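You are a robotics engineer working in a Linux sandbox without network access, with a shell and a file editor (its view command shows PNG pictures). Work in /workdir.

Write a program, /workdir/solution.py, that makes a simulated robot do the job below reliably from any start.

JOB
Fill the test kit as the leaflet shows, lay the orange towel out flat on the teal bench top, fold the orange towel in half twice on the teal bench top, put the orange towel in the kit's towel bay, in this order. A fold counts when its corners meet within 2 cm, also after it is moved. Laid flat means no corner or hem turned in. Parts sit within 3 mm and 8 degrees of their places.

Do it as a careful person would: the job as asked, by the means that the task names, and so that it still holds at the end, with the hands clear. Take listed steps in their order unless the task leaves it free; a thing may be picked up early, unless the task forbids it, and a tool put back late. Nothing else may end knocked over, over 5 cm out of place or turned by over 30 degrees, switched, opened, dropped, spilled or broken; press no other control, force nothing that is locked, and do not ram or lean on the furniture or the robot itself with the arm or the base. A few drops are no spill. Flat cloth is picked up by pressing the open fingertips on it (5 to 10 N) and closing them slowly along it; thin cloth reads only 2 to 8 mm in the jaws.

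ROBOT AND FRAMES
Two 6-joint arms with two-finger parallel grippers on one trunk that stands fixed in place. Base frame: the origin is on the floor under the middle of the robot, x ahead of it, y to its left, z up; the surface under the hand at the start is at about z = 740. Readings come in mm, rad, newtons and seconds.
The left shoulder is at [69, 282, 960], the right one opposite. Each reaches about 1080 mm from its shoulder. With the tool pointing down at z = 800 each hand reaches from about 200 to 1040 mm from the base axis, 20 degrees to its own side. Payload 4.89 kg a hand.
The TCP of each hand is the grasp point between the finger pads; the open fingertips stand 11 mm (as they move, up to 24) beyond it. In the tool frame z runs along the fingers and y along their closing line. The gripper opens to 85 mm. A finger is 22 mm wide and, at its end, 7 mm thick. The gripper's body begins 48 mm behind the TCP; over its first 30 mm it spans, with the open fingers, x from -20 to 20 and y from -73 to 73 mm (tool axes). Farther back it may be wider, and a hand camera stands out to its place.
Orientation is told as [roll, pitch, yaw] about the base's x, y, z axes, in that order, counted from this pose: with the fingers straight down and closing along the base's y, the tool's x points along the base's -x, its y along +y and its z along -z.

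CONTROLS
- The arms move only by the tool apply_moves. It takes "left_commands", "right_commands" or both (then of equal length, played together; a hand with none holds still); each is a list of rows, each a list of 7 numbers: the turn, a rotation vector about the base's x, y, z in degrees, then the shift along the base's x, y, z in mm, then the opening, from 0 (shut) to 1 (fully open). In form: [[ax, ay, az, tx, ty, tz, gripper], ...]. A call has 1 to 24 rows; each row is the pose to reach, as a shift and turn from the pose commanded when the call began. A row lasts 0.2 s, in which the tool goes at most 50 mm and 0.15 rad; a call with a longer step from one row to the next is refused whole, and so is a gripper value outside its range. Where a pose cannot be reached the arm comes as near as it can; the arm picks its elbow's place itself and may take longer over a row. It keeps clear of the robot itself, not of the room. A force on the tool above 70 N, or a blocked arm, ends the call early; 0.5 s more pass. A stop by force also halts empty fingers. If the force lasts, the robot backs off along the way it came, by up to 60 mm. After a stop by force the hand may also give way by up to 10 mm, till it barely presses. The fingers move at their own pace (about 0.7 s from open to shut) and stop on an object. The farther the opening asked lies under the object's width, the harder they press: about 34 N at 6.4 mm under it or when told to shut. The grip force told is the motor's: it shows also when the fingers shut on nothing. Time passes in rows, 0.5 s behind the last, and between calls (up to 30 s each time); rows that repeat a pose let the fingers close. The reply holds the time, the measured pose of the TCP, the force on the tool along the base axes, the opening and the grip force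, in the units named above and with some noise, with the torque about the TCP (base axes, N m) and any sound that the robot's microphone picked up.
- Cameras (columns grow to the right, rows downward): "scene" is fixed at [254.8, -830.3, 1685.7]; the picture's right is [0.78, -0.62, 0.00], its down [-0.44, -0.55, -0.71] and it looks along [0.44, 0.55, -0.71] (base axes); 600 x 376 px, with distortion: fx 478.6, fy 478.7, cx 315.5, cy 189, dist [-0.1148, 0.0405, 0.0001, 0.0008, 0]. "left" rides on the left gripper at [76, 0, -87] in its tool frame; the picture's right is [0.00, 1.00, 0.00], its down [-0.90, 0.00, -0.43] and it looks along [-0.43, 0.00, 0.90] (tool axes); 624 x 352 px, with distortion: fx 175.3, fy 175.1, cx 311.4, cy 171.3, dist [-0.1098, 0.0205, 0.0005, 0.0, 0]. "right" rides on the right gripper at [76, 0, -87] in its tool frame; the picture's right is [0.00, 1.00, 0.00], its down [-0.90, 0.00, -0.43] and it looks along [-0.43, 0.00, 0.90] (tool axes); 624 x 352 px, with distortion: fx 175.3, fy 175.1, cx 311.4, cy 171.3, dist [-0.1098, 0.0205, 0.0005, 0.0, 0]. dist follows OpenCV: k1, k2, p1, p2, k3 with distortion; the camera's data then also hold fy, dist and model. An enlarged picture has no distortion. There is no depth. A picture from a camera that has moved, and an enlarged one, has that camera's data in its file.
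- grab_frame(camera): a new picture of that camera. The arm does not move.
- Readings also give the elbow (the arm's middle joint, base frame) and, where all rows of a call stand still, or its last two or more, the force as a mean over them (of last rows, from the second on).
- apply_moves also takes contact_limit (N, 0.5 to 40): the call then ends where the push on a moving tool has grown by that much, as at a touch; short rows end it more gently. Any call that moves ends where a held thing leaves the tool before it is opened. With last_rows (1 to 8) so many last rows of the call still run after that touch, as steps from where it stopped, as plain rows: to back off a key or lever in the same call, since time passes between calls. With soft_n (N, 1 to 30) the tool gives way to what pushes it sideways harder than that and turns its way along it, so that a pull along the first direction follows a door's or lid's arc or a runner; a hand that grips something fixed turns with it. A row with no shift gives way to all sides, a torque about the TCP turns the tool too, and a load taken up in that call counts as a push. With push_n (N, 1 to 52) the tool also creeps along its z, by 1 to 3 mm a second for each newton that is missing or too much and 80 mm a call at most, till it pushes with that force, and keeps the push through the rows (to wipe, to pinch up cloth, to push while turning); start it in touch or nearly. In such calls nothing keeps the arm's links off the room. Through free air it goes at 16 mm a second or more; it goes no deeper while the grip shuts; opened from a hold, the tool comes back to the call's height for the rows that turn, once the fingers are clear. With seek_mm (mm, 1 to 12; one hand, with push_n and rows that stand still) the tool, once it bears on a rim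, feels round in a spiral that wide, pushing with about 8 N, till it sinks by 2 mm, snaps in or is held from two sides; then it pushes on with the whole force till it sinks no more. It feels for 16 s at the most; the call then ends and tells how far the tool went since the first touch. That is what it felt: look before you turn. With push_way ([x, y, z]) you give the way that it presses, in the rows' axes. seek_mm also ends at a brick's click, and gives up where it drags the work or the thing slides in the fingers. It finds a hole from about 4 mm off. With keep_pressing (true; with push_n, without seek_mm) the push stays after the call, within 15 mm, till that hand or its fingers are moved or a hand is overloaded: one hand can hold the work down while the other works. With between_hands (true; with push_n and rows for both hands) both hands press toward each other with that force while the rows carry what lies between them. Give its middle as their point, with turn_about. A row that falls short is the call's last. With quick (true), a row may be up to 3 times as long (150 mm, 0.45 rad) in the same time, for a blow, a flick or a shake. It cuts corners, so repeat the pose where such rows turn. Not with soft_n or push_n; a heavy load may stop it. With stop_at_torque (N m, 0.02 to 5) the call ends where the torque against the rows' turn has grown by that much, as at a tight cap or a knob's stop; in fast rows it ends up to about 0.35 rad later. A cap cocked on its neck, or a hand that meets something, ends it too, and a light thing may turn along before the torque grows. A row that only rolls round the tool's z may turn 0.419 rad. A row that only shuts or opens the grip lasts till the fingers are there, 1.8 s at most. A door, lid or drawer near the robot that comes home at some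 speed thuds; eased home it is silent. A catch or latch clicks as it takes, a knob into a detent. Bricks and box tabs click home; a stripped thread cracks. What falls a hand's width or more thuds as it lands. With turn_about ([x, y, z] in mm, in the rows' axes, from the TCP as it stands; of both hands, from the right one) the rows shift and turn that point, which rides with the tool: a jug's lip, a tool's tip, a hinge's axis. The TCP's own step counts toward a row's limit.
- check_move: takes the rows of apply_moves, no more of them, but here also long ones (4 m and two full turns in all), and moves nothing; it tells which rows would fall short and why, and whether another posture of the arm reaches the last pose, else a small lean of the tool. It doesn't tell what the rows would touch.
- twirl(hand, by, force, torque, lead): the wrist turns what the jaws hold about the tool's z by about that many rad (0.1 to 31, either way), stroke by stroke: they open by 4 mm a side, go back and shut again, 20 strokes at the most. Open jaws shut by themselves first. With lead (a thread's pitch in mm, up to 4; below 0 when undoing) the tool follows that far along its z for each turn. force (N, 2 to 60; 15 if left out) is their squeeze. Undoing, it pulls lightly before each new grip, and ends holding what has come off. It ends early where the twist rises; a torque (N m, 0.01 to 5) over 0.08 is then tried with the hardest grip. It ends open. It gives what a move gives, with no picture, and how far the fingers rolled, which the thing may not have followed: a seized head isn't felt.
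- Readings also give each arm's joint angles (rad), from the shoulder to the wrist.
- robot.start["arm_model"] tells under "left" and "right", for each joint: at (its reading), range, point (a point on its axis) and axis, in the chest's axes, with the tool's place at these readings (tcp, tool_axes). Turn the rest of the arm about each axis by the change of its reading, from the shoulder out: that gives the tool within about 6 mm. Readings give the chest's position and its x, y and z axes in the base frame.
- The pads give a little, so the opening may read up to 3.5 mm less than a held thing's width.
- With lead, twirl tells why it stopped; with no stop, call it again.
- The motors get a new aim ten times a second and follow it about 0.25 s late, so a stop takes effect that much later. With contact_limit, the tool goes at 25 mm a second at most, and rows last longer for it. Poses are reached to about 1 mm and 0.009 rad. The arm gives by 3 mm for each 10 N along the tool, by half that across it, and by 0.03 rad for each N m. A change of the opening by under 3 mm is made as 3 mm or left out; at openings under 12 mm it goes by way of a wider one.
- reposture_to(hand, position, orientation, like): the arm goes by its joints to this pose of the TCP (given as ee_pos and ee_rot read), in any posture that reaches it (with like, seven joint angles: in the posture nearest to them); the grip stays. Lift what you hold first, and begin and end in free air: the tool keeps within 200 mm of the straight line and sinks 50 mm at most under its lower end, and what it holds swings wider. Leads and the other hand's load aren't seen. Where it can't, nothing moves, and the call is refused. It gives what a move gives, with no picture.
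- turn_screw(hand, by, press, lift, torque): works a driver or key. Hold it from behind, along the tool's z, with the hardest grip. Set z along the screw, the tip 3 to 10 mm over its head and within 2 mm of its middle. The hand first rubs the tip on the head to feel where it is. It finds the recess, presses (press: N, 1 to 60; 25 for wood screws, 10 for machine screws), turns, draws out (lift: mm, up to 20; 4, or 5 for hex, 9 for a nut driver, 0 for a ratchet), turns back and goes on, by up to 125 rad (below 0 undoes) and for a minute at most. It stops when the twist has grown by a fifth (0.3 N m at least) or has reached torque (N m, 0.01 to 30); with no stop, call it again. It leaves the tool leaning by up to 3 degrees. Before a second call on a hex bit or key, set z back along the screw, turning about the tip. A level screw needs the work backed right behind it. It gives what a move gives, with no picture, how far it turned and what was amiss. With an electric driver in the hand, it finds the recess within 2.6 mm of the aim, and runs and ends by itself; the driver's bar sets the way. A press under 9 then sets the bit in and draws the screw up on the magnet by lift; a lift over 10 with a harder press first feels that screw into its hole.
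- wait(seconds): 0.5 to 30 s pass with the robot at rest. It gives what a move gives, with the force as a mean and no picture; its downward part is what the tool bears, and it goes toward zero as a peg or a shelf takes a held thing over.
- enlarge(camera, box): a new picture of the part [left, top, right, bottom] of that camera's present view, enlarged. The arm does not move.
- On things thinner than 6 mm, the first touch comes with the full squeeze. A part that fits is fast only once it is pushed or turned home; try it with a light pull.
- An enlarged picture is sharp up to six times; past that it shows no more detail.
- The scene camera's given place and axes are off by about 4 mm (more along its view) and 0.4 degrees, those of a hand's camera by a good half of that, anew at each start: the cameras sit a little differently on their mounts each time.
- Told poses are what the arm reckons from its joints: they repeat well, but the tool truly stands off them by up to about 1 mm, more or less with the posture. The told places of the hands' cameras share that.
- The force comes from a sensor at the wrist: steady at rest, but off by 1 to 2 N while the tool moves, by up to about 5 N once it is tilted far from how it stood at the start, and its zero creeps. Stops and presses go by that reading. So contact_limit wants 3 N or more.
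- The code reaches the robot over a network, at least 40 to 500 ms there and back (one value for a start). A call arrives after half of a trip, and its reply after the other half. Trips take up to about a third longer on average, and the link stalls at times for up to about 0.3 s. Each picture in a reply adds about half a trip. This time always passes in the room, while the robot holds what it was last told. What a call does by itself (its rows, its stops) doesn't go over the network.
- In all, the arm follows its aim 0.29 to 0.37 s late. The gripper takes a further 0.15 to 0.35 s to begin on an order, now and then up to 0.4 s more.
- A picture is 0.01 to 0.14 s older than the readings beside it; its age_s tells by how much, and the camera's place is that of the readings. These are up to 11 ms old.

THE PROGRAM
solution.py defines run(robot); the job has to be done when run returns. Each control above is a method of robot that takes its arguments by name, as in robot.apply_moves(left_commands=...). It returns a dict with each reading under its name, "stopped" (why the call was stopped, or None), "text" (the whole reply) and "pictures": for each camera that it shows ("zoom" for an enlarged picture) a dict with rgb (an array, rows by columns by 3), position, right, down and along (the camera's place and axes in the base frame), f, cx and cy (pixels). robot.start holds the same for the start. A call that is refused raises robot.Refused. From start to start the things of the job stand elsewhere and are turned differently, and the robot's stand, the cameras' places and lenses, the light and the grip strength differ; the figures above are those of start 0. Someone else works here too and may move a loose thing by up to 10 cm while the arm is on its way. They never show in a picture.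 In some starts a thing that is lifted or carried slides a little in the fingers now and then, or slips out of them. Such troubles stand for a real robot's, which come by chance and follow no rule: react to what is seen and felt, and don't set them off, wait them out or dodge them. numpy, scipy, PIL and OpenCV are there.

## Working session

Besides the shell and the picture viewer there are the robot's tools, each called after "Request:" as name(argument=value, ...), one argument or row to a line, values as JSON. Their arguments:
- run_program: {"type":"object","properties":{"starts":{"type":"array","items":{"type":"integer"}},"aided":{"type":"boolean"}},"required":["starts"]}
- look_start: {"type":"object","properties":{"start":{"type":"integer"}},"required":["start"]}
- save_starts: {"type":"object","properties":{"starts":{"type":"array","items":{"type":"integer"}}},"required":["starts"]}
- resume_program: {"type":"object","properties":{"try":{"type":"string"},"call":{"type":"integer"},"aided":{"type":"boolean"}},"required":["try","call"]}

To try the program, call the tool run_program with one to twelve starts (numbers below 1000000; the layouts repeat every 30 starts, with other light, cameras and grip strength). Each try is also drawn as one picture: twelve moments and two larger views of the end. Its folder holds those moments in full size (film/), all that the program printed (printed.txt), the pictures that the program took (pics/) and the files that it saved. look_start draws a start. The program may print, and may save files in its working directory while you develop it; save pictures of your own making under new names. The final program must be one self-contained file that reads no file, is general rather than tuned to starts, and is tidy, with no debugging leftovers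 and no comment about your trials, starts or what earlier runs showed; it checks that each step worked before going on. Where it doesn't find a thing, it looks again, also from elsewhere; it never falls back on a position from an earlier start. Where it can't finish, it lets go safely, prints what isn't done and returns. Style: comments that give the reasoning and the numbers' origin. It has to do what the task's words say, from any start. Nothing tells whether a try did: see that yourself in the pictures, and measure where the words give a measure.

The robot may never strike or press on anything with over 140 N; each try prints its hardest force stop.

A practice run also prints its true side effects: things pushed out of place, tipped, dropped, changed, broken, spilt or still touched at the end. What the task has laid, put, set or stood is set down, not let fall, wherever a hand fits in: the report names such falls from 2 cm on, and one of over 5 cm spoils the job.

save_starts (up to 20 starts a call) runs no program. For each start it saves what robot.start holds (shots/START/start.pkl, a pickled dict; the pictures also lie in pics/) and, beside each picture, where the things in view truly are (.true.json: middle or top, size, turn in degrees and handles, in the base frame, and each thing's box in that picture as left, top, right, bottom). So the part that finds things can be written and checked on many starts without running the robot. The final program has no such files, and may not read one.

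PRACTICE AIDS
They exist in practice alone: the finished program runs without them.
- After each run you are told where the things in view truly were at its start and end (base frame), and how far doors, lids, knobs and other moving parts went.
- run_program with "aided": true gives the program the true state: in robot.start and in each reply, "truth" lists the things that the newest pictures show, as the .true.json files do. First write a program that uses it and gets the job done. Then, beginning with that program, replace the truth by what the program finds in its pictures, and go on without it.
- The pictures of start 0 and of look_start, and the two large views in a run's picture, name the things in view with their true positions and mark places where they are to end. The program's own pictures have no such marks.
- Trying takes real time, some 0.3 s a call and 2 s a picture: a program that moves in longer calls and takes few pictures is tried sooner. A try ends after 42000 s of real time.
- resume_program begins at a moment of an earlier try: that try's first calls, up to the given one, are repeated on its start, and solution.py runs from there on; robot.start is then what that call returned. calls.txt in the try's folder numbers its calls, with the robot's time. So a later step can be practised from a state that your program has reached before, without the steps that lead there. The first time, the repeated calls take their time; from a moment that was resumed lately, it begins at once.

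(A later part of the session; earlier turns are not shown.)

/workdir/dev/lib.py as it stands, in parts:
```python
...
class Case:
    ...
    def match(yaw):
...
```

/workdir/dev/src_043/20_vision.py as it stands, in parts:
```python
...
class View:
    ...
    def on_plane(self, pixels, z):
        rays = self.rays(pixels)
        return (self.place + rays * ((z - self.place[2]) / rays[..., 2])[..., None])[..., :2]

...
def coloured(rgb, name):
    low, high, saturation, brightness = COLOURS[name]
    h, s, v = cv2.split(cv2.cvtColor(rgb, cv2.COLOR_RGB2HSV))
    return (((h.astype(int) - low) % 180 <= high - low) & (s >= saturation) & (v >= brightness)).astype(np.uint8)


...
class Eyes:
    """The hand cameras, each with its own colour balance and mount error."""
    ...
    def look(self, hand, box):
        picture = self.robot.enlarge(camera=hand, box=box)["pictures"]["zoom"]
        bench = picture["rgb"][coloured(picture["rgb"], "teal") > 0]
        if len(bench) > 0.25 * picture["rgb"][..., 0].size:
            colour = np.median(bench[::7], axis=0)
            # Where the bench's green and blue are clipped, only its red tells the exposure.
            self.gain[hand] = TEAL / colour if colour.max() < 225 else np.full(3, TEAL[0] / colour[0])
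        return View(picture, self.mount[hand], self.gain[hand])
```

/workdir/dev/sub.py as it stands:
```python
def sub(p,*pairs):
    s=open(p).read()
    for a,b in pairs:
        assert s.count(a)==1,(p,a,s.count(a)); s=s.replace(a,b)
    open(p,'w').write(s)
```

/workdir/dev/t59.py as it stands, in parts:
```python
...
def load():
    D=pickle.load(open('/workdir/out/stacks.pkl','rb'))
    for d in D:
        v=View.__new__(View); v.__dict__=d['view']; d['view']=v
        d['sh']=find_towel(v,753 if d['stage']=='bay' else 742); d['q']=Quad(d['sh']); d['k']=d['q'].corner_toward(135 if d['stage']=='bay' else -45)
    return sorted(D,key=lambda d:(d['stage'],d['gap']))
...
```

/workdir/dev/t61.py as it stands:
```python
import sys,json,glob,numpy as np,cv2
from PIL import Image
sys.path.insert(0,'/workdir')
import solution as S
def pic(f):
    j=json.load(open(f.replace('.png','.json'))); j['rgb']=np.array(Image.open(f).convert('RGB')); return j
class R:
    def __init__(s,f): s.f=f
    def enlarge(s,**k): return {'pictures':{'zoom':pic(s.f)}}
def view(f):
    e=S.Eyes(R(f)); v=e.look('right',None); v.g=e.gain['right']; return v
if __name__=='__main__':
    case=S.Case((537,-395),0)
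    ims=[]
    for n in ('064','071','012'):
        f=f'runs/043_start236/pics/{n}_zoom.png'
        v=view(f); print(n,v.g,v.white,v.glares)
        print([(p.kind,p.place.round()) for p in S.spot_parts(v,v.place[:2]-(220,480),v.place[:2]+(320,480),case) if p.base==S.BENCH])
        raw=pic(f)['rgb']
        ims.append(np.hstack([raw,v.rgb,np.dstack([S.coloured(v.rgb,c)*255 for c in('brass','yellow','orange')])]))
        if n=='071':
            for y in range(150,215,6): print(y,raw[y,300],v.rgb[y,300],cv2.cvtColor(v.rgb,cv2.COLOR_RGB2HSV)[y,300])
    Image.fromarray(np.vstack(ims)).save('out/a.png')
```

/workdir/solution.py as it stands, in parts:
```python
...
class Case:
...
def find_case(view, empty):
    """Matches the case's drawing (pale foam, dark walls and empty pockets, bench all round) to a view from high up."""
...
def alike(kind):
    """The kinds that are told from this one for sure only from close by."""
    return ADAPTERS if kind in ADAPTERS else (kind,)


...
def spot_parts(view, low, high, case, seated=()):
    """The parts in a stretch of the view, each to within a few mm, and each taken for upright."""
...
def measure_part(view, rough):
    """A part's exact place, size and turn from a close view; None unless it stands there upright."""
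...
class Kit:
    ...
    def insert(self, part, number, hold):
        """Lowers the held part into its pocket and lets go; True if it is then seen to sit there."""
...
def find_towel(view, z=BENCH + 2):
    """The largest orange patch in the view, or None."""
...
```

```bash
cd /workdir; cat shots/1000/pics/000_right.json; echo; python3 - <<'E'
import json
for t in json.load(open('/workdir/shots/1000/pics/000_right.true.json'))['things']:
    if 'bench' in t['name'] or 'case' in t['name']: print(t)
E
```

```text
{"position": [465.8, -310.6, 1173.0], "right": [-0.0013, 1.0, -0.0001], "down": [0.9026, 0.0011, 0.4304], "along": [0.4304, 0.0004, -0.9026], "f": 175.3, "cx": 311.4, "cy": 171.3, "fy": 175.1, "dist": [-0.1098, 0.0205, 0.0005, 0.0, 0], "model": "radial", "age_s": 0.032}
{'name': 'teal bench top', 'top': [750.0, -20.0, 740.0], 'size': [1180.0, 680.0], 'yaw': -90.0}
{'name': 'test kit case', 'centre': [608.0, -345.0, 754.0], 'size': [216.0, 328.0, 28.0], 'yaw': -90.0, 'tilt': 0, 'foot_top_z': [740.0, 768.0], 'box': [243, 78, 347, 207]}
```

```bash
cd /workdir; cat > dev/t62.py <<'E'
import sys,json,glob,re,numpy as np,cv2,pickle
from PIL import Image
bench={}
for s in range(30):
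    for cam in('right','left','scene'):
        for t in json.load(open(f'shots/{s}/pics/000_{cam}.true.json'))['things']:
            if 'bench' in t['name']: bench[s]=t['top']
def proj(j,P):
    A=np.array([j['right'],j['down'],j['along']]); L=(P-np.array(j['position']))@A.T
    x=L[:,:2]/L[:,2:]; r2=(x**2).sum(1,keepdims=True); d=j['dist']
    ok=(L[:,2]>10)&(r2[:,0]<2.2)
    x=x*(1+d[0]*r2+d[1]*r2**2)
    return x*j['f']+(j['cx'],j['cy']),ok
rows=[];seen=set()
for d in glob.glob('shots/*')+glob.glob('runs/*'):
    s=int(re.findall(r'\d+$',d)[0])
    if s in seen or not glob.glob(d+'/pics/000_right.png') or re.match(r'runs/(032|034|03[6-9]|04[01])',d): continue
    seen.add(s); b=bench[s%30]
    X,Y=np.meshgrid(np.arange(-320,100,8)+b[0],np.arange(-570,570,8)+b[1]); P=np.c_[X.ravel(),Y.ravel(),X.ravel()*0+740]
    for cam in('right','left'):
        j=json.load(open(f'{d}/pics/000_{cam}.json')); im=np.array(Image.open(f'{d}/pics/000_{cam}.png').convert('RGB'))
        p,ok=proj(j,P); ok&=(p[:,0]>0)&(p[:,0]<623)&(p[:,1]>0)&(p[:,1]<185)
        px=im[p[ok,1].astype(int),p[ok,0].astype(int)].astype(float)
        g=px[:,1]-px[:,0]; px=px[g>0.5*np.percentile(g,80)]
        c=np.median(px,0); hsv=cv2.cvtColor(c.astype(np.uint8)[None,None],cv2.COLOR_RGB2HSV)[0,0]
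        rows.append((s,cam,c,hsv))
pickle.dump(rows,open('out/benchcols.pkl','wb'))
print(len(rows))
H=np.array([r[3] for r in rows]); print('hsv pct',np.percentile(H,[0,1,5,25,50,75,95,99,100],axis=0).T)
for k,name in((0,'hue'),(1,'sat'),(2,'val')):
    o=np.argsort(H[:,k]); print(name)
    for i in list(o[:7])+list(o[-5:]): print('  ',rows[i][0],rows[i][1],rows[i][2],rows[i][3])
E
python3 dev/t62.py
```

```text
342
hsv pct [[ 70.    82.    84.    87.    88.    90.    93.    94.   100.  ]
 [ 55.    82.41  87.05  95.    99.   103.   112.   126.59 177.  ]
 [ 95.    98.   109.05 124.   133.   146.   169.9  187.59 255.  ]]
hue
   236 right [121. 154. 132.] [ 70  55 154]
   159 right [106. 156. 141.] [ 81  82 156]
   1032 right [ 84. 130. 118.] [ 82  90 130]
   1034 right [ 88. 131. 120.] [ 82  84 131]
   245 right [ 89. 132. 121.] [ 82  83 132]
   1037 right [114. 162. 149.] [ 82  76 162]
   158 right [103. 155. 143.] [ 83  86 155]
   229 left [ 81. 134. 142.] [ 94 110 142]
   1019 left [ 82. 138. 146.] [ 94 112 146]
   19 left [ 63. 114. 122.] [ 94 123 122]
   233 left [ 78. 148. 168.] [ 97 137 168]
   1059 right [ 75. 190. 245.] [100 177 245]
sat
   236 right [121. 154. 132.] [ 70  55 154]
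   1037 right [114. 162. 149.] [ 82  76 162]
   51 right [176. 255. 255.] [ 90  79 255]
   159 right [106. 156. 141.] [ 81  82 156]
   245 right [ 89. 132. 121.] [ 82  83 132]
   1052 right [ 88. 131. 124.] [ 85  84 131]
   13 right [101. 151. 143.] [ 85  84 151]
   123 left [ 69. 129. 136.] [ 93 126 136]
   208 left [ 79. 150. 157.] [ 93 127 157]
   1000 right [ 69. 135. 143.] [ 93 132 143]
   233 left [ 78. 148. 168.] [ 97 137 168]
   1059 right [ 75. 190. 245.] [100 177 245]
val
   21 left [56. 95. 95.] [ 90 105  95]
   156 right [58. 95. 90.] [86 99 95]
   1027 left [61. 98. 95.] [88 96 98]
   175 left [60. 98. 92.] [85 99 98]
   25 left [56. 97. 98.] [ 91 109  98]
   215 left [59. 99. 98.] [ 89 103  99]
   173 right [ 62. 100.  96.] [ 87  97 100]
   1011 left [108. 181. 187.] [ 92 108 187]
   1008 left [114. 188. 187.] [ 90 100 188]
   151 left [111. 185. 191.] [ 92 107 191]
   1059 right [ 75. 190. 245.] [100 177 245]
   51 right [176. 255. 255.] [ 90  79 255]
```

```bash
cd /workdir; python3 - <<'E'
from PIL import Image
fs=['shots/1059/pics/000_right.png','shots/1059/pics/000_left.png','runs/043_start236/pics/000_right.png','runs/042_start233/pics/000_left.png','runs/031_start51/pics/000_right.png','shots/1037/pics/000_right.png']
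W=Image.new('RGB',(1800,1350))
for i,f in enumerate(fs):
    im=Image.open(f).convert('RGB').crop((130,0,530,200)).resize((900,450),Image.BICUBIC); W.paste(im,((i%2)*900,(i//2)*450))
W.save('out/a.png')
E
cat src/50_towel_vision.py | sed -n 1,75p; sed -n 176,193p src/50_towel_vision.py; grep -n "glares\|\.white\b" src/*.py | cut -c1-170
```

```text
# ---------------------------------------------------------------- seeing the towel

SIDE = 300.0     # of the square towel


class Tip:
    """A corner of the outline. sides point away from it; blunt is how far the cloth stays short of it."""

    def __init__(self, place, sides, blunt, index, real=True):
        self.place, self.sides, self.blunt, self.index, self.real = place, sides, blunt, index, real
        self.angle = abs(wrapped(angle_of(sides[0]) - angle_of(sides[1])))
        self.square = abs(self.angle - 90) < 14 and blunt < 3.5


class Edge:
    """The stretch of outline from one tip to another; bulge and dent are how far it leaves their chord."""

    def __init__(self, shape, first, second):
        self.tips = first, second
        chord = second.place - first.place
        self.length, self.middle = np.linalg.norm(chord), (first.place + second.place) / 2
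        self.outward = turned(unit(chord), 90)
        path = shape.along(first.index, np.arange((second.index - first.index) % len(shape.outline)))
        offsets = (path - self.middle) @ self.outward
        self.bulge, self.dent = max(offsets.max(), 0), max(-offsets.min(), 0)


def fit_line(points):
    """A point on the best line and its direction, from the first points toward the last."""
    middle = points.mean(0)
    direction = np.linalg.svd(points - middle, full_matrices=False)[2][0]
    return middle, direction * np.sign(direction @ (points[-1] - points[0]))


def cross(a, b):
    return a[..., 0] * b[..., 1] - a[..., 1] * b[..., 0]


def meet(first, second):
    (p, u), (q, v) = first, second
    return p + u * cross(q - p, v) / (cross(u, v) or 1e-9)


class Shape:
    """The towel's outline from above, clockwise, with a point for each mm of its length."""

    def __init__(self, plan, mask):
        self.plan, self.mask = plan, mask
        self.share = mask.sum() * plan.grain ** 2 / SIDE ** 2
        self.middle = plan.point(np.argwhere(mask).mean(0)[::-1])
        self.whole = bool(plan.seen[cv2.dilate(mask, plan.disc(7)) > 0].all())
        ring = plan.point(max(cv2.findContours(mask, cv2.RETR_EXTERNAL, cv2.CHAIN_APPROX_NONE)[0], key=len)[:, 0])
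        ring = ndimage.gaussian_filter1d(ring, 1.0, axis=0, mode="wrap")
        run = np.concatenate([[0], np.cumsum(np.linalg.norm(np.diff(ring, axis=0), axis=1))])
        self.outline = np.stack([np.interp(np.arange(run[-1]), run, ring[:, k]) for k in (0, 1)], -1)
        self.tips = self.find_tips()
        # Flat terry changes its brightness by under 1 % a mm; creases do by 2 % and more.
        inner = cv2.erode(mask, plan.disc(7)).astype(np.float32)
        shade = cv2.GaussianBlur(np.log(plan.rgb.sum(-1, dtype=np.float32) + 10) * inner, (0, 0), 2)
        shade /= np.maximum(cv2.GaussianBlur(inner, (0, 0), 2), 1e-3)
        self.contrast = np.hypot(*np.gradient(shade)) * inner
        self.creases = ((self.contrast > 0.015) | (mask == 0)).astype(np.float32)

    def along(self, index, steps):
        return self.outline[(index + np.asarray(steps)) % len(self.outline)]

    def find_tips(self):
        back, ahead = (np.roll(self.outline, steps, 0) - self.outline for steps in (14, -14))
        bend = 180 - np.degrees(np.arctan2(cross(back, ahead), (back * ahead).sum(1))) % 360
        tips = []
        for index in np.flatnonzero((bend > 35) & (bend == ndimage.maximum_filter1d(bend, 25, mode="wrap"))):
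            lines = [fit_line(self.along(index, way * np.arange(5, 24))) for way in (-1, 1)]
            sharp = abs(cross(lines[0][1], lines[1][1])) > 0.3
    return Shape(plan, filled(labels == areas.argmax())) if areas.max() > 2500 else None


def find_bench_corner(view):
    """The x of the bench's front edge and the y of its left edge; None unless both are in view."""
    plan = Plan(view, view.place[:2] - 330, view.place[:2] + 330, BENCH, 0.5)
    teal = cv2.morphologyEx(coloured(plan.rgb, "teal") & plan.seen, cv2.MORPH_OPEN, plan.disc(11))
    depths = []
    # In both of these each row runs from outside of the bench inward.
    for inside, seen in ((teal, plan.seen), (teal.T[:, ::-1], plan.seen.T[:, ::-1])):
        first = inside.argmax(1)
        rows = inside.any(1) & (first > 16) & seen[np.arange(len(first)), first - 16]
        if rows.sum() * plan.grain < 80:
            return None
        # Where the towel covers the edge the teal begins later, never earlier.
        first = first[rows]
        depths.append(first[np.abs(first - np.sort(first)[len(first) // 4]) <= 4].mean() - 0.5)
    return plan.point((depths[0], len(teal) - 1 - depths[1]))
src/20_vision.py:20:        self.white = 255 * np.min(gain)
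src/20_vision.py:21:        self.glares = self.white < 160
src/30_kit_vision.py:163:    return coloured(plan.rgb, "brass or yellow" if view.glares else "brass" if kind in ADAPTERS else "yellow")
src/30_kit_vision.py:222:            if least < area < most and (case.covers(spot) or bench > 0.25 and cloth < (0.2 if view.glares else 0.6)):
src/30_kit_vision.py:225:    white = ((whiteness(plan.rgb) > min(165, 0.88 * view.white)) & free).astype(np.float32)
src/30_kit_vision.py:237:        plain = view.glares if case.covers(spot) else plan.sample(white, spot + circle(31)).mean() > 0.15
src/30_kit_vision.py:247:    caps = patches(paint(view, plan, "coupling"), 5 if view.glares else 9, 130, 1700, 26)
src/30_kit_vision.py:292:        poses += [(None, 180)] * (kind in GAUGES or kind in ADAPTERS and not view.glares)
src/30_kit_vision.py:352:    brass = (warmth(plan.rgb) > (8 if view.glares else 22)).astype(np.uint8)
src/50_towel_vision.py:170:    if view.glares:
```

View /workdir/out/a.png

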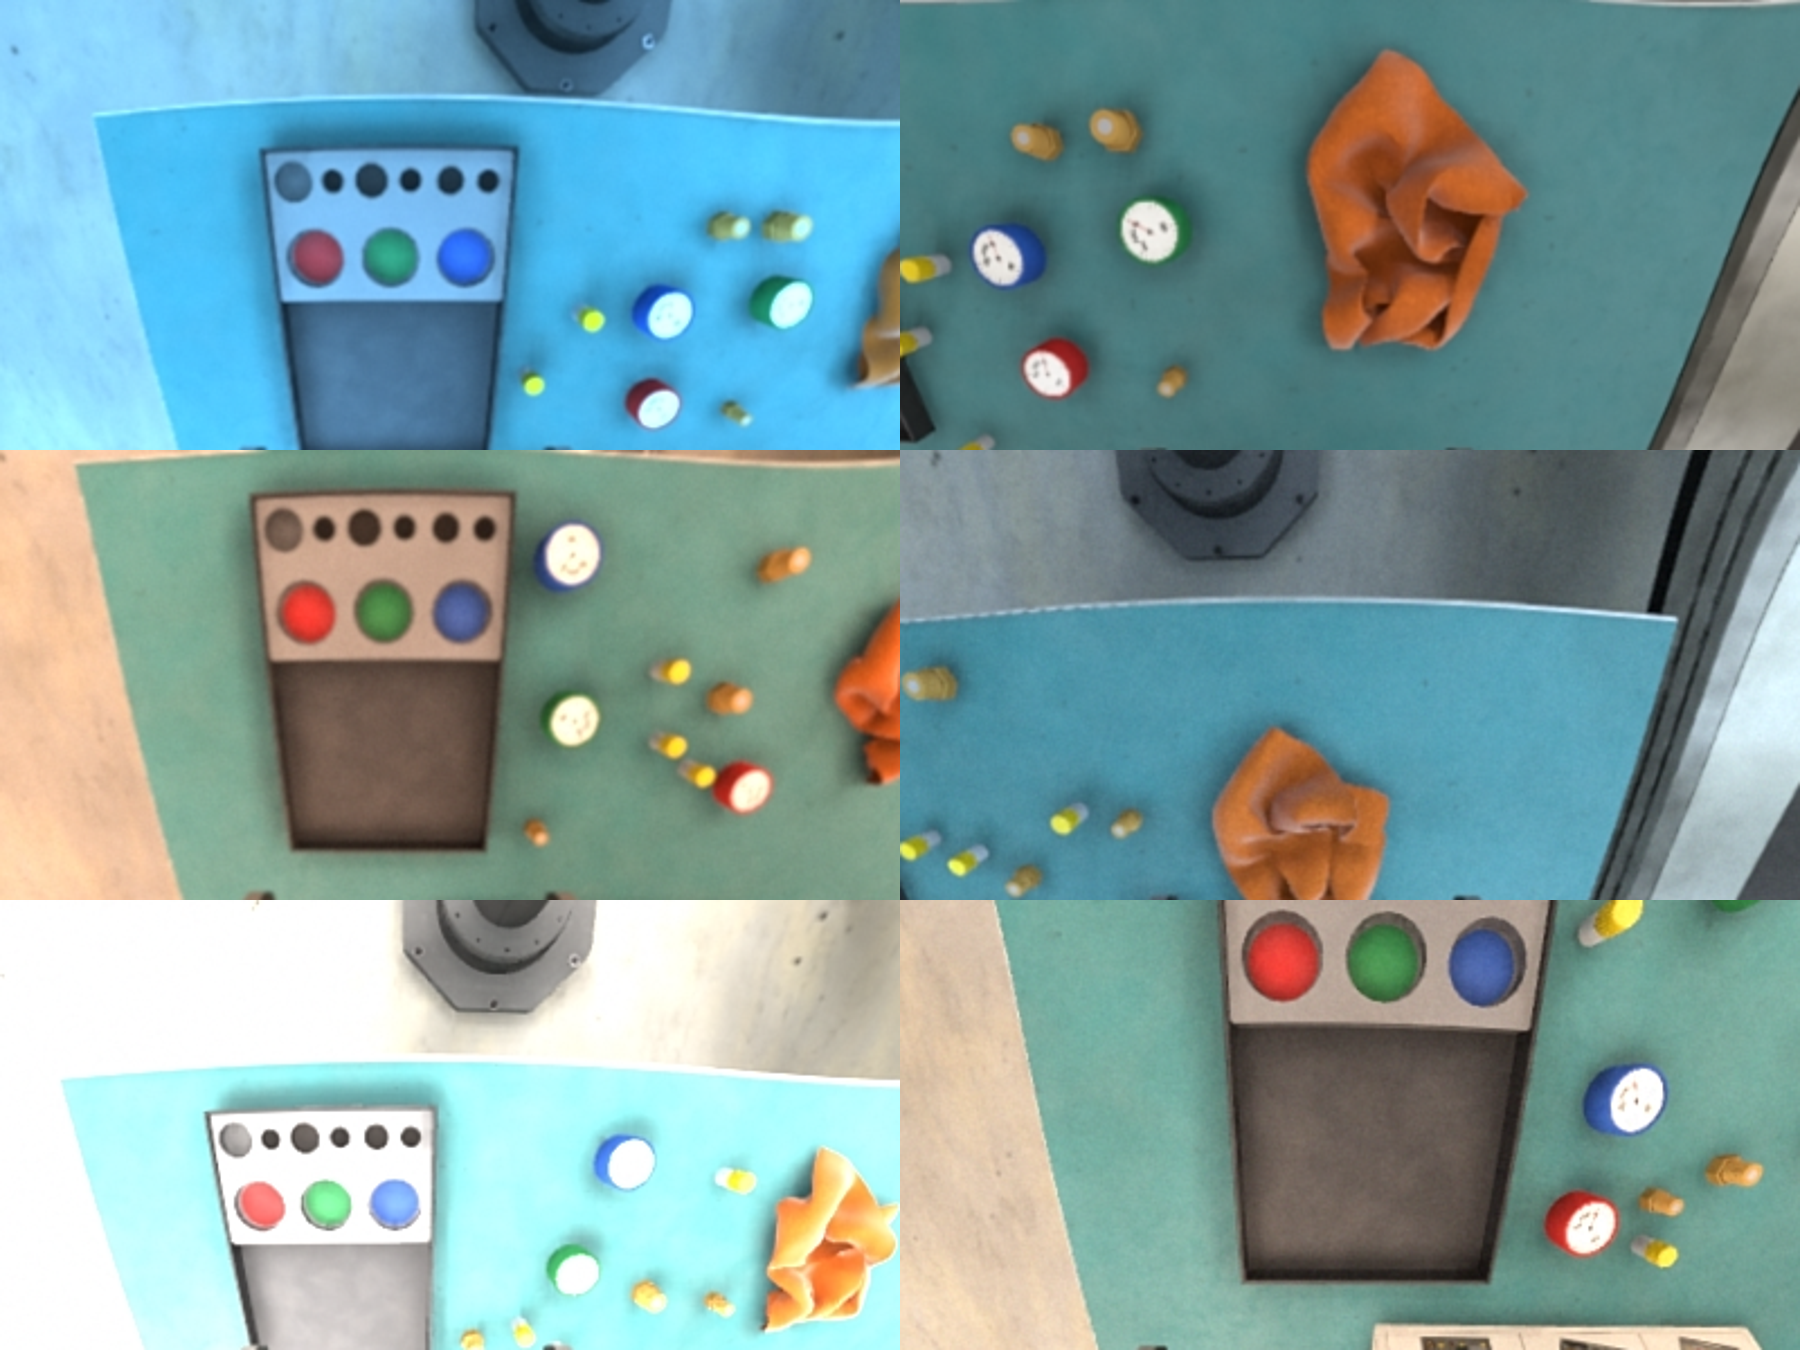

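```bash
cd /workdir; python3 - <<'E'
import sys; sys.path.insert(0,'dev')
from sub import sub
sub('src/20_vision.py',
('''        self.white = 255 * np.min(gain)
''','''        self.white = 255 * np.median(gain)
'''),
('''        bench = picture["rgb"][coloured(picture["rgb"], "teal") > 0]
        if len(bench) > 0.25 * picture["rgb"][..., 0].size:
''','''        red, green, blue = np.moveaxis(picture["rgb"].astype(np.float32), -1, 0)
        # A warm or cool cast trades red against blue, so the bench is known by its green against their product:
        # that ratio is 1.45 to 2 on the bench and under 1.2 on grey, whatever the camera.
        bench = picture["rgb"][(green ** 2 > 1.3 * red * blue) & (green > 1.1 * red) & (green > 25)]
        if len(bench) > 0.25 * green.size:
'''),
('''TEAL / colour if colour.max() < 225 else''','''TEAL / colour if colour[1] < 225 else'''))
E
python3 dev/build.py
cat > dev/t63.py <<'E'
import sys,json,glob,numpy as np,cv2
sys.path.insert(0,'/workdir'); sys.path.insert(0,'/workdir/dev')
import solution as N, solution_043 as O
from t61 import pic
class R:
    def enlarge(s,**k): return {'pictures':{'zoom':s.p}}
rows=[]
for f in sorted(glob.glob('runs/04[23]*/pics/*zoom.png')+glob.glob('runs/031*/pics/*zoom.png')+glob.glob('runs/033*/pics/*zoom.png')):
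    if 'start236' in f and int(f[-12:-9])>70: continue
    r=R(); r.p=pic(f); g=[]
    for M in(O,N):
        e=M.Eyes(r); e.gain['right']=np.full(3,np.nan); 
        try: e.look('right',None)
        except Exception as x: pass
        g.append(e.gain['right'])
    rows.append((f,g[0],g[1]))
both=[(np.abs(np.log(a/b)).max(),f,a,b) for f,a,b in rows if not np.isnan(a[0]+b[0])]
print(len(rows),len(both),np.percentile([b[0] for b in both],[50,90,99,100]))
for b in sorted(both,key=lambda b:-b[0])[:14]: print(b[1],b[2].round(2),b[3].round(2))
print('old only',[(f[5:],a.round(2)) for f,a,b in rows if np.isnan(b[0]) and not np.isnan(a[0])])
print('new only',[(f[5:],b.round(2)) for f,a,b in rows if np.isnan(a[0]) and not np.isnan(b[0])])
E
python3 dev/t63.py 2>&1 | grep -v Warn | grep -v balanced | cut -c1-3000
```

```text
2785 2289 [0.         0.01212136 0.03452944 0.27125321]
runs/042_start233/pics/154_zoom.png [0.74 0.74 0.74] [0.74 0.65 0.57]
runs/042_start233/pics/202_zoom.png [0.7 0.7 0.7] [0.7  0.63 0.55]
runs/031_start51/pics/146_zoom.png [0.53 0.53 0.53] [0.55 0.59 0.59]
runs/043_start247/pics/075_zoom.png [0.84 0.85 0.81] [0.86 0.87 0.85]
runs/033_start203/pics/072_zoom.png [1.01 1.09 1.12] [1.04 1.12 1.17]
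runs/033_start202/pics/085_zoom.png [1.04 1.1  1.09] [1.07 1.12 1.14]
runs/043_start241/pics/102_zoom.png [0.8  0.88 0.9 ] [0.82 0.9  0.94]
runs/031_start175/pics/082_zoom.png [0.92 0.98 1.  ] [0.93 1.01 1.04]
runs/031_start179/pics/073_zoom.png [0.88 0.94 1.  ] [0.9  0.96 1.04]
runs/031_start62/pics/078_zoom.png [1.16 1.19 1.23] [1.2  1.21 1.28]
runs/033_start211/pics/073_zoom.png [0.95 0.98 0.98] [0.96 1.   1.02]
runs/043_start246/pics/029_zoom.png [0.91 0.96 0.98] [0.93 0.98 1.02]
runs/031_start122/pics/074_zoom.png [1.03 1.03 0.96] [1.05 1.05 1.  ]
runs/042_start227/pics/027_zoom.png [1.07 1.   0.96] [1.1  1.02 1.  ]
old only []
new only [('031_start122/pics/089_zoom.png', array([1.08, 1.07, 1.01])), ('031_start151/pics/144_zoom.png', array([1.03, 1.01, 0.99])), ('031_start159/pics/028_zoom.png', array([0.81, 0.93, 1.02])), ('031_start159/pics/127_zoom.png', array([0.82, 0.94, 1.05])), ('031_start172/pics/057_zoom.png', array([0.9 , 0.96, 1.02])), ('031_start172/pics/129_zoom.png', array([1.08, 1.15, 1.24])), ('031_start173/pics/029_zoom.png', array([1.32, 1.3 , 1.38])), ('031_start173/pics/136_zoom.png', array([1.66, 1.69, 1.75])), ('031_start174/pics/040_zoom.png', array([1.16, 1.08, 1.08])), ('031_start175/pics/097_zoom.png', array([1.13, 1.2 , 1.24])), ('031_start175/pics/134_zoom.png', array([0.9 , 0.96, 0.99])), ('031_start176/pics/027_zoom.png', array([0.84, 0.83, 0.84])), ('031_start176/pics/125_zoom.png', array([0.76, 0.77, 0.77])), ('031_start179/pics/027_zoom.png', array([0.91, 0.96, 1.04])), ('031_start179/pics/132_zoom.png', array([1.11, 1.19, 1.27])), ('031_start51/pics/035_zoom.png', array([0.47, 0.47, 0.47])), ('031_start51/pics/060_zoom.png', array([0.57, 0.58, 0.59])), ('031_start62/pics/093_zoom.png', array([1.26, 1.26, 1.33])), ('031_start62/pics/135_zoom.png',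 array([1.3 , 1.33, 1.39])), ('033_start200/pics/027_zoom.png', array([0.95, 0.96, 0.99])), ('033_start200/pics/075_zoom.png', array([1.16, 1.19, 1.23])), ('033_start201/pics/036_zoom.png', array([1.01, 1.  , 1.02])), ('033_start201/pics/057_zoom.png', array([1.  , 0.96, 1.  ])), ('033_start202/pics/142_zoom.png', array([1.26, 1.31, 1.32])), ('033_start203/pics/125_zoom.png', array([1.24, 1.3 , 1.35])), ('033_start204/pics/038_zoom.png', array([0.96, 0.92, 0.93])), ('033_start205/pics/094_zoom.png', array([1.01, 1.05, 1.06])), ('033_start205/pics/130_zoom.png', array([0.93, 0.95, 0.95])), ('033_start206/pics/125_zoom.png', array([0.7 , 0.75, 0.77])), ('033_start207/pics/072_zoom.png', array([1.01, 1.01, 1.02])), ('033_start209/pics/127_zoom.png', array([0.98, 0.94, 0.98])), ('033_start209/pics/132_zoom.png', array([1.07, 1.02, 1.03])), ('033_start209/pics/231_zoom.png', array([0.84, 0.81, 0.81])), ('033_start210/pics/037_zoom.png', array([1.07, 1.08, 1.09])), ('033_start211/pics/088_zoom.png', array([1.22, 1.23, 1.24])), ('033_start211/pics/124_zoom.png', array([0.99, 1.02, 1.04])), ('042_start224/pics/135_zoom.png', array([1.04, 1.07, 1.11])), ('042_start225/pics/123_zoom.png', array([0.98, 1.  , 1.06])), ('042_start227/pics/036_zoom.png', array([1.32, 1.21, 1.17])), ('042_start227/pics/066_zoom.png', array([1.04, 0.98, 0.96])), ('042_start227/pics/130_zoom.png', array([1.3 , 1.21, 1.17])), ('042_start228/pics/126_zoom.png', array([1.15, 1.23, 1.24])), ('042_start229/pics/155_zoom.png', array([1.16, 1.16, 1.14])), ('042_start229/pics/237_zoom.png', array([1.1 , 1.11, 1.08])), ('042_start230/pics/030_zoom.png', array([0.99, 1.  , 1.04])), ('042_start230/pics/126_zoom.png', array([1.04, 1.07, 1.09])), ('042_start230/pics/179_zoom.png', array([1.24, 1.26, 1.29])), ('042_start231/pics/050_zoom.png'
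```

```bash
cd /workdir; python3 - <<'E'
import sys; sys.path.insert(0,'dev')
from sub import sub
sub('src/20_vision.py',
('''        # that ratio is 1.45 to 2 on the bench and under 1.2 on grey, whatever the camera.
        bench = picture["rgb"][(green ** 2 > 1.3 * red * blue) & (green > 1.1 * red) & (green > 25)]
''','''        # 1.45 to 2 on the bench, under 1.2 on grey and over 4 on green things. The 100 keeps dark grain out.
        ratio = green ** 2 / (red * blue + 100)
        bench = picture["rgb"][(ratio > 1.3) & (ratio < 2.6) & (green > 1.1 * red)]
'''))
E
python3 dev/build.py; python3 dev/t63.py 2>&1 | grep -v Warn | grep -v balanced | cut -c1-900; sed -n 160,178p src/50_towel_vision.py
python3 - <<'E'
import sys; sys.path.insert(0,'/workdir'); sys.path.insert(0,'/workdir/dev')
from t61 import *
for f in ('runs/043_start237/pics/003_zoom.png',):
    v=view(f); hsv=v.rgb.astype(float); r=hsv[...,1]**2/(hsv[...,0]*hsv[...,2]+100)
    print('green things',np.percentile(r[S.coloured(v.rgb,'green')>0],[10,50,90]))
E
```

```text
2785 2288 [0.         0.0076046  0.01324523 0.27125321]
runs/042_start233/pics/154_zoom.png [0.74 0.74 0.74] [0.74 0.65 0.57]
runs/042_start233/pics/202_zoom.png [0.7 0.7 0.7] [0.7  0.63 0.55]
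runs/043_start239/pics/154_zoom.png [1.37 1.46 1.54] [1.34 1.46 1.54]
runs/042_start232/pics/076_zoom.png [1.22 1.18 1.14] [1.2  1.18 1.13]
runs/042_start232/pics/085_zoom.png [1.2  1.15 1.1 ] [1.18 1.15 1.1 ]
runs/043_start245/pics/153_zoom.png [1.2  1.21 1.29] [1.18 1.21 1.29]
runs/042_start231/pics/113_zoom.png [1.16 1.19 1.17] [1.15 1.19 1.17]
runs/042_start232/pics/036_zoom.png [1.13 1.08 1.05] [1.15 1.08 1.05]
runs/042_start232/pics/027_zoom.png [1.13 1.1  1.06] [1.11 1.1  1.06]
runs/042_start232/pics/529_zoom.png [1.11 1.08 1.05] [1.1  1.08 1.05]
runs/033_start202/pics/137_zoom.png [1.1  1.13 1.12] [1.08 1.13 1.12]
runs/033_start211/pics/003_zoom.png [1.1  1.11 1.13] [1.08 1.12 1.13]
runs/042_start230/pics/003_zoom.png [1.1  1.12 1.14] [1.08 1.12 1.14]
runs/042_start232/pics/724_zoom.png [1.1  1.05 1.01] [1.08 1.05 1.01]
old only [('031_start51/pics/146_zoom.png', array([0.53, 0.53, 0.53]))]
new only [('031_start159/pics/127_zoom.png', array([0.82, 0.94, 1.03])), ('031_start175/pics/134_zoom.png', array([0.89, 0.96, 0.98])), ('031_start51/pics/060_zoom.png', array([0.56, 0.58, 0.58])), ('033_start201/pics/057_zoom.png', array([0.98, 0.96, 0.98])), ('033_start205/pics/130_zoom.png', array([0.93, 0.94, 0.94])), ('033_start206/pics/125_zoom.png', array([0.7 , 0.75, 0.77])), ('042_start227/pics/036_zoom.png', array([1.28, 1.18, 1.14])), ('042_start231/pics/072_zoom.png', array([1.16, 1.17, 1.15])), ('043_start236/pics/003_zoom.png', array([0.72, 0.92, 1.05])), ('043_start236/pics/012_zoom.png', array([0.63, 0.8 , 0.92])), ('043_start236/pics/015_zoom.png', array([0.74, 0.96, 1.1 ])), ('043_start236/pics/028_zoom.png', array([0.82, 1.06, 1.21])), ('043_start236/pics/031_zoom.png', array([0.73, 0.92, 1.06])), ('043_start236/pics/047_zoom.png', array([0.67, 0.85, 0.97])),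 ('043_sta
        """Whether a layer is turned back at a corner, or ends more than that short of it."""
        return (np.linalg.norm(self.shape.inner_edges(depth) - self.corners[k], axis=1) < 55).sum() > 10


def find_towel(view, z=BENCH + 2):
    """The largest orange patch in the view, or None."""
    plan = Plan(view, view.place[:2] - 520, view.place[:2] + 520, z, 1.0)
    red, green = plan.rgb[..., 0].astype(np.float32), plan.rgb[..., 1]
    # This ratio is 0.1 where a pixel is half bench and half towel, and holds in shadows and sheen too.
    mask, orange = red - green > 0.1 * (red + green) + 2, coloured(plan.rgb, "orange")
    if view.glares:
        mask, orange = warmth(plan.rgb) > 15, orange | coloured(plan.rgb, "brass")
    count, labels = cv2.connectedComponents(
        cv2.morphologyEx((mask & plan.seen).astype(np.uint8), cv2.MORPH_OPEN, plan.disc(3)))
    areas = np.bincount(labels[orange > 0], minlength=count + 1)
    areas[0] = 0
    return Shape(plan, filled(labels == areas.argmax())) if areas.max() > 2500 else None


green things [2.48763876 3.42465753 4.0548082 ]
```

```bash
cd /workdir; cat > dev/t64.py <<'E'
# start pictures, undistorted: balance + finder against the truth
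import sys,json,glob,numpy as np,cv2
sys.path.insert(0,'/workdir'); sys.path.insert(0,'/workdir/dev')
import solution as S
from t61 import pic
from PIL import Image
def undist(f):
    p=pic(f); K=np.array([[p['f'],0,p['cx']],[0,p['fy'],p['cy']],[0,0,1]]); k=1.56
    K2=np.array([[p['f']*k,0,(p['cx']-112)*k],[0,p['f']*k,p['cy']*k],[0,0,1]])
    m=cv2.initUndistortRectifyMap(K,np.array(p['dist']),None,K2,(624,350),cv2.CV_32FC1)
    p['rgb']=cv2.remap(p['rgb'],*m,cv2.INTER_CUBIC); p['f']*=k; p['cx'],p['cy']=K2[0,2],K2[1,2]; return p
class R:
    def enlarge(s,**k): return {'pictures':{'zoom':s.p}}
ims=[]
for f in('shots/1059/pics/000_right.png','runs/043_start236/pics/000_right.png','shots/1037/pics/000_right.png'):
    r=R(); r.p=undist(f); e=S.Eyes(r); v=e.look('right',None); print(f,e.gain['right'].round(2),v.white,v.glares)
    c=S.find_case(v,list(range(9))); print(c and (c.origin,c.yaw))
    c=c or S.Case((537,-295),0)
    print([(p.kind,p.place.round().tolist()) for p in S.spot_parts(v,v.place[:2]-(220,480),v.place[:2]+(320,480),c)])
    ims.append(np.hstack([r.p['rgb'],v.rgb,np.dstack([S.coloured(v.rgb,c)*255 for c in('brass','yellow','orange')])]))
Image.fromarray(np.vstack(ims)).save('out/a.png')
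print([(t['name'],t['centre'][:2]) for t in json.load(open('shots/1059/pics/000_right.true.json'))['things'] if 'centre' in t])
E
python3 dev/t64.py
```

```text
shots/1059/pics/000_right.png [1.03 0.68 0.52] 173.56020942408378 False
(array([ 537.6, -395.6]), 0.0)
[('green', [572.0, 6.0]), ('red', [690.0, -110.0]), ('blue', [586.0, -126.0]), ('coupling', [662.0, -252.0]), ('coupling', [592.0, -205.0]), ('small', [502.0, -74.0]), ('small', [499.0, -17.0]), ('small', [705.0, 6.0])]
runs/043_start236/pics/000_right.png [0.65 0.84 0.96] 215.25974025974025 False
(array([ 540.1, -395.1]), 0.0)
[('red', [693.0, -9.0]), ('green', [629.0, -219.0]), ('blue', [491.0, -240.0]), ('coupling', [580.0, -127.0]), ('coupling', [650.0, -112.0]), ('coupling', [680.0, -70.0]), ('small', [749.0, -235.0]), ('small', [603.0, -57.0]), ('small', [483.0, -39.0])]
shots/1037/pics/000_right.png [0.67 0.78 0.83] 198.50299401197606 False
None
[('blue', [613.0, -99.0]), ('red', [715.0, -110.0]), ('coupling', [738.0, -29.0]), ('small', [694.0, -36.0])]
[('blue test gauge', [586.0, -121.0]), ('green test gauge', [571.0, 12.0]), ('red test gauge', [691.0, -105.0]), ('small test adapter', [705.0, 8.0]), ('test coupling', [660.0, -251.0]), ('medium test adapter', [500.0, -74.0]), ('test coupling', [784.0, -225.0]), ('large test adapter', [497.0, -10.0]), ('test coupling', [591.0, -203.0]), ('orange towel', [577.0, 217.0]), ('test kit case', [608.0, -395.0])]
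```

View /workdir/out/a.png

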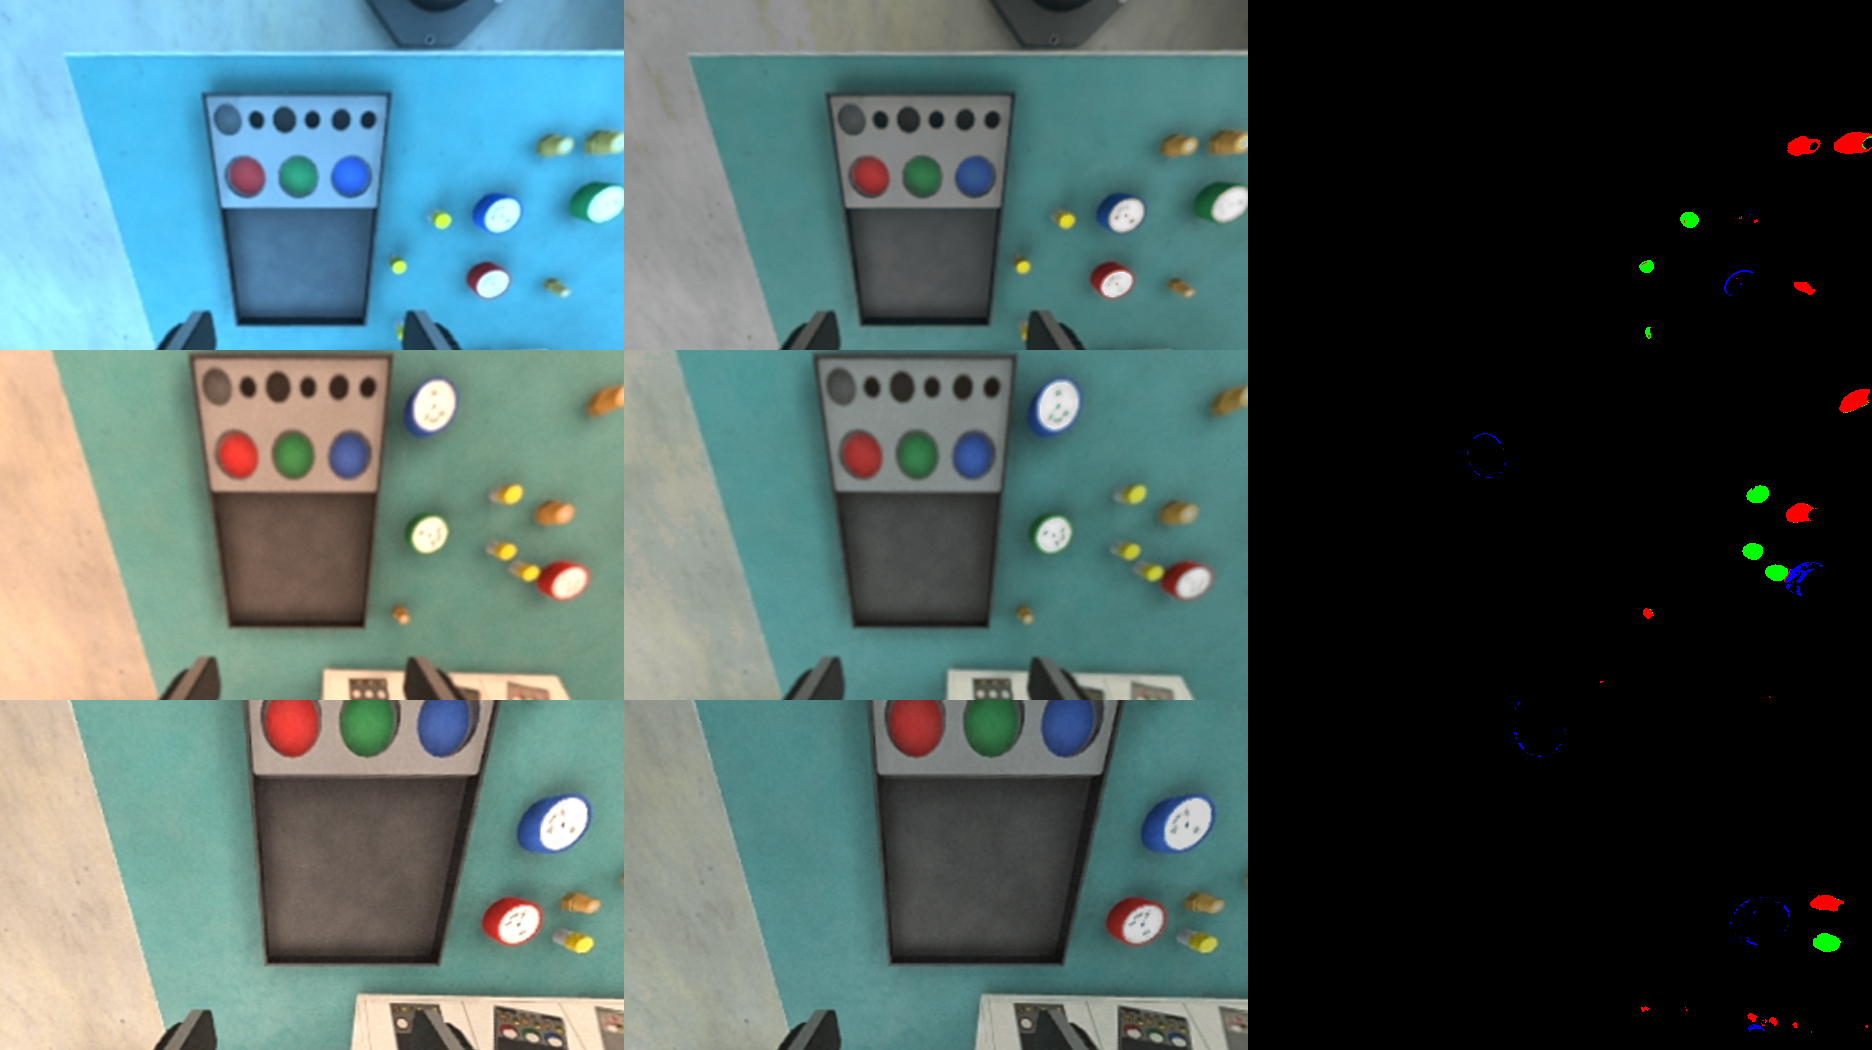

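```bash
cd /workdir; python3 - <<'E'
import sys; sys.path.insert(0,'dev')
from sub import sub
sub('src/20_vision.py',
('under 1.2 on grey and over 4 on green things.','under 1.2 on grey, about 3.5 on green things.'))
E
python3 dev/build.py; sed -n '/^class Eyes/,$p' src/20_vision.py
cat > dev/t65.py <<'E'
# finders under synthetic casts against the plain pictures
import sys,json,glob,numpy as np,cv2
sys.path.insert(0,'/workdir'); sys.path.insert(0,'/workdir/dev')
import solution as S
from t61 import pic
class R:
    def enlarge(s,**k): return {'pictures':{'zoom':s.p}}
CASTS={'plain':None,'warm':(1.55,1.18,1.03),'cool':(.96,1.46,1.91),'warmer':(1.5,1.0,.8),'cooler':(.6,1.0,1.4),'warmbright':(1.9,1.45,1.26),'dark':(.5,.5,.5)}
run,org=sys.argv[1],np.array(eval(sys.argv[2]),float); case=S.Case(org,0)
fs=sorted(glob.glob(f'runs/{run}/pics/*zoom.png'))
eyes={c:S.Eyes(R()) for c in CASTS}
base={}
bad={c:[] for c in CASTS}; n=0
for f in fs:
    p=pic(f); x,y,z=p['position']; res={}
    # which hand: kit pictures first, the towel is seen by the left
    kit=int(f[-12:-9])<int(sys.argv[3]); hand='right' if kit else 'left'
    for c,g in CASTS.items():
        e=eyes[c]; q=dict(p)
        if g is not None:
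            if hand not in base: base[hand]=eyes['plain'].gain[hand].copy()
            q['rgb']=np.clip(np.where(p['rgb']>252,300,p['rgb'])*base[hand]*g,0,255).astype(np.uint8)
        e.robot.p=q; v=e.look(hand,None); out=[]
        if kit:
            if z>1150 and y<org[1]+200:
                k=S.find_case(v,list(range(9))); out.append(('case',k.origin if k else np.zeros(2)))
            parts=[a for a in S.spot_parts(v,v.place[:2]-(220,400),v.place[:2]+(320,400),case) if a.base==S.BENCH] if z>1150 else []
            if 925<z<940 and y>org[1]+130:
                c0=v.on_plane([312,190],770)
                near=[a for a in S.spot_parts(v,c0-130,c0+130,case) if np.linalg.norm(a.place-c0)<25]
                for a in near:
                    m=S.measure_part(v,a); out.append(('m'+(m.kind if m else 'None'),m.place if m else a.place))
            out+=[(S.alike(a.kind)[0],a.place) for a in parts]
        else:
            t=S.find_towel(v)
            if t is not None and t.whole: out.append(('towel',t.middle)); out.append(('area',np.array([np.sqrt(t.share)*300,0])))
        res[c]=out
    n+=len(res['plain'])
    for c in CASTS:
        for A,B,sg in((res['plain'],res[c],'-'),(res[c],res['plain'],'+')):
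            for k,pl in A:
                tol=0.8 if k[0]=='m' and k!='mNone' else 1.5 if k in('area','towel') else 6
                if not any(k==k2 and np.linalg.norm(pl-p2)<tol for k2,p2 in B): bad[c].append(f[-12:-9]+sg+k)
print(run,n)
for c in CASTS: print('  ',c,bad[c])
E
(timeout 500 python3 dev/t65.py 043_start237 "(487,-445)" 125 > out/c1.txt 2>&1 &); timeout 500 python3 dev/t65.py 043_start240 "(487,-345)" 120 2>&1 | cut -c1-700; sleep 20; cut -c1-700 out/c1.txt
```

```text
class Eyes:
    """The hand cameras, each with its own colour balance and mount error."""

    def __init__(self, robot):
        self.robot = robot
        self.mount = {h: np.zeros(6) for h in HANDS}
        self.gain = {h: np.ones(3) for h in HANDS}

    def look(self, hand, box):
        picture = self.robot.enlarge(camera=hand, box=box)["pictures"]["zoom"]
        red, green, blue = np.moveaxis(picture["rgb"].astype(np.float32), -1, 0)
        # A warm or cool cast trades red against blue, so the bench is known by its green against their product:
        # 1.45 to 2 on the bench, under 1.2 on grey, about 3.5 on green things. The 100 keeps dark grain out.
        ratio = green ** 2 / (red * blue + 100)
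        bench = picture["rgb"][(ratio > 1.3) & (ratio < 2.6) & (green > 1.1 * red)]
        if len(bench) > 0.25 * green.size:
            colour = np.median(bench[::7], axis=0)
            # Where the bench's green and blue are clipped, only its red tells the exposure.
            self.gain[hand] = TEAL / colour if colour[1] < 225 else np.full(3, TEAL[0] / colour[0])
        return View(picture, self.mount[hand], self.gain[hand])
043_start240 50
   plain []
   warm ['003-large', '003-large', '003+large', '003+large', '012-red', '012-coupling', '012-large', '012-large', '012+large', '012+large', '012+large', '012+large', '014-mred', '014+mNone', '029+mcoupling', '046-mblue', '046+mNone', '061+mcoupling', '075+mcoupling', '091+mNone', '247-towel', '247-area', '247+towel', '247+area']
   cool ['012-red', '012-green', '012-coupling', '012-large', '012-large', '012-large', '012+blue', '012+blue', '012+blue', '012+blue', '012+large', '012+large', '014-mred', '014+mNone', '029+mcoupling', '046-mblue', '046+mNone', '061+mcoupling', '075+mcoupling', '091+mcoupling', '105+mNone', '149-area', '149+area', '188-towel', '188-area', '202-towel', '202-area', '247-area', '247+area', '286-towel', '286-area']
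   warmer ['003-coupling', '003-coupling', '003-coupling', '003-large', '003-large', '003-large', '012-red', '012-coupling', '012-large', '012-large', '012+large', '012+large', '012+large', '012+large', '014-mred', '014+mNone', '029+mcoupling', '046-mblue', '046+mNone', '061+mcoupling', '075+mcoupling', '091+mNone']
   cooler ['012-red', '012-coupling', '014-mred', '014+mNone', '029+mcoupling', '046-mblue', '046+mNone']
   warmbright ['003-large', '003-large', '003+large', '012-red', '012-green', '012-blue', '012-coupling', '012-coupling', '012-coupling', '012-large', '012-large', '012-large', '014-mred', '014+mNone', '029+mcoupling', '046-mblue', '061-mlarge', '061+mcoupling', '075+mcoupling', '091+mcoupling', '105+mNone', '149-area', '149+area', '159-area', '159+area', '173-area', '173+area', '188-area', '188+area', '202-area', '202+area', '218-area', '218+area', '238-area', '238+area', '247-area', '247+area', '255+towel', '255+area', '272-towel', '272-area']
   dark ['012-red', '012-coupling', '014-mred', '014+mNone', '029+mcoupling', '046-mblue', '046+mNone']
043_start237 61
   plain []
   warm ['012-large', '029-mgreen', '029+mgreen', '056-large', '056-large', '056-large', '056+coupling', '056+large', '056+large', '073-mNone', '073+mblue', '075+mcoupling', '090+mcoupling', '105+mNone', '258-towel', '258-area', '258+towel', '258+area']
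   cool ['029-mgreen', '029+mgreen', '056+coupling', '056+coupling', '056+coupling', '056+large', '056+large', '056+large', '075+mcoupling', '258-area', '258+area', '272-area', '272+area']
   warmer ['029-mgreen', '029+mgreen', '056-large', '056-large', '056+coupling', '056+large', '075+mcoupling', '105+mNone']
   cooler ['014-mred', '014+mred', '029-mgreen', '029+mgreen']
   warmbright ['003-large', '003+coupling', '003+large', '012-large', '012-large', '012-large', '012+coupling', '012+large', '012+large', '012+large', '056-large', '056-large', '056-large', '056+coupling', '056+large', '056+large', '075-mlarge', '075+mcoupling', '090+mcoupling', '105-msmall', '105+mcoupling', '162-towel', '162-area', '162+towel', '162+area', '171-towel', '171-area', '171+towel', '171+area', '190-towel', '190-area', '190+towel', '190+area', '204-area', '204+area', '218-towel', '218-area', '229-towel', '229-area', '258-area', '258+area', '266-towel', '266-area', '266+towel', '266+area', '272-towel', '272-area', '282-towel', '282-area']
   dark ['029-mgreen', '029+mgreen']
```

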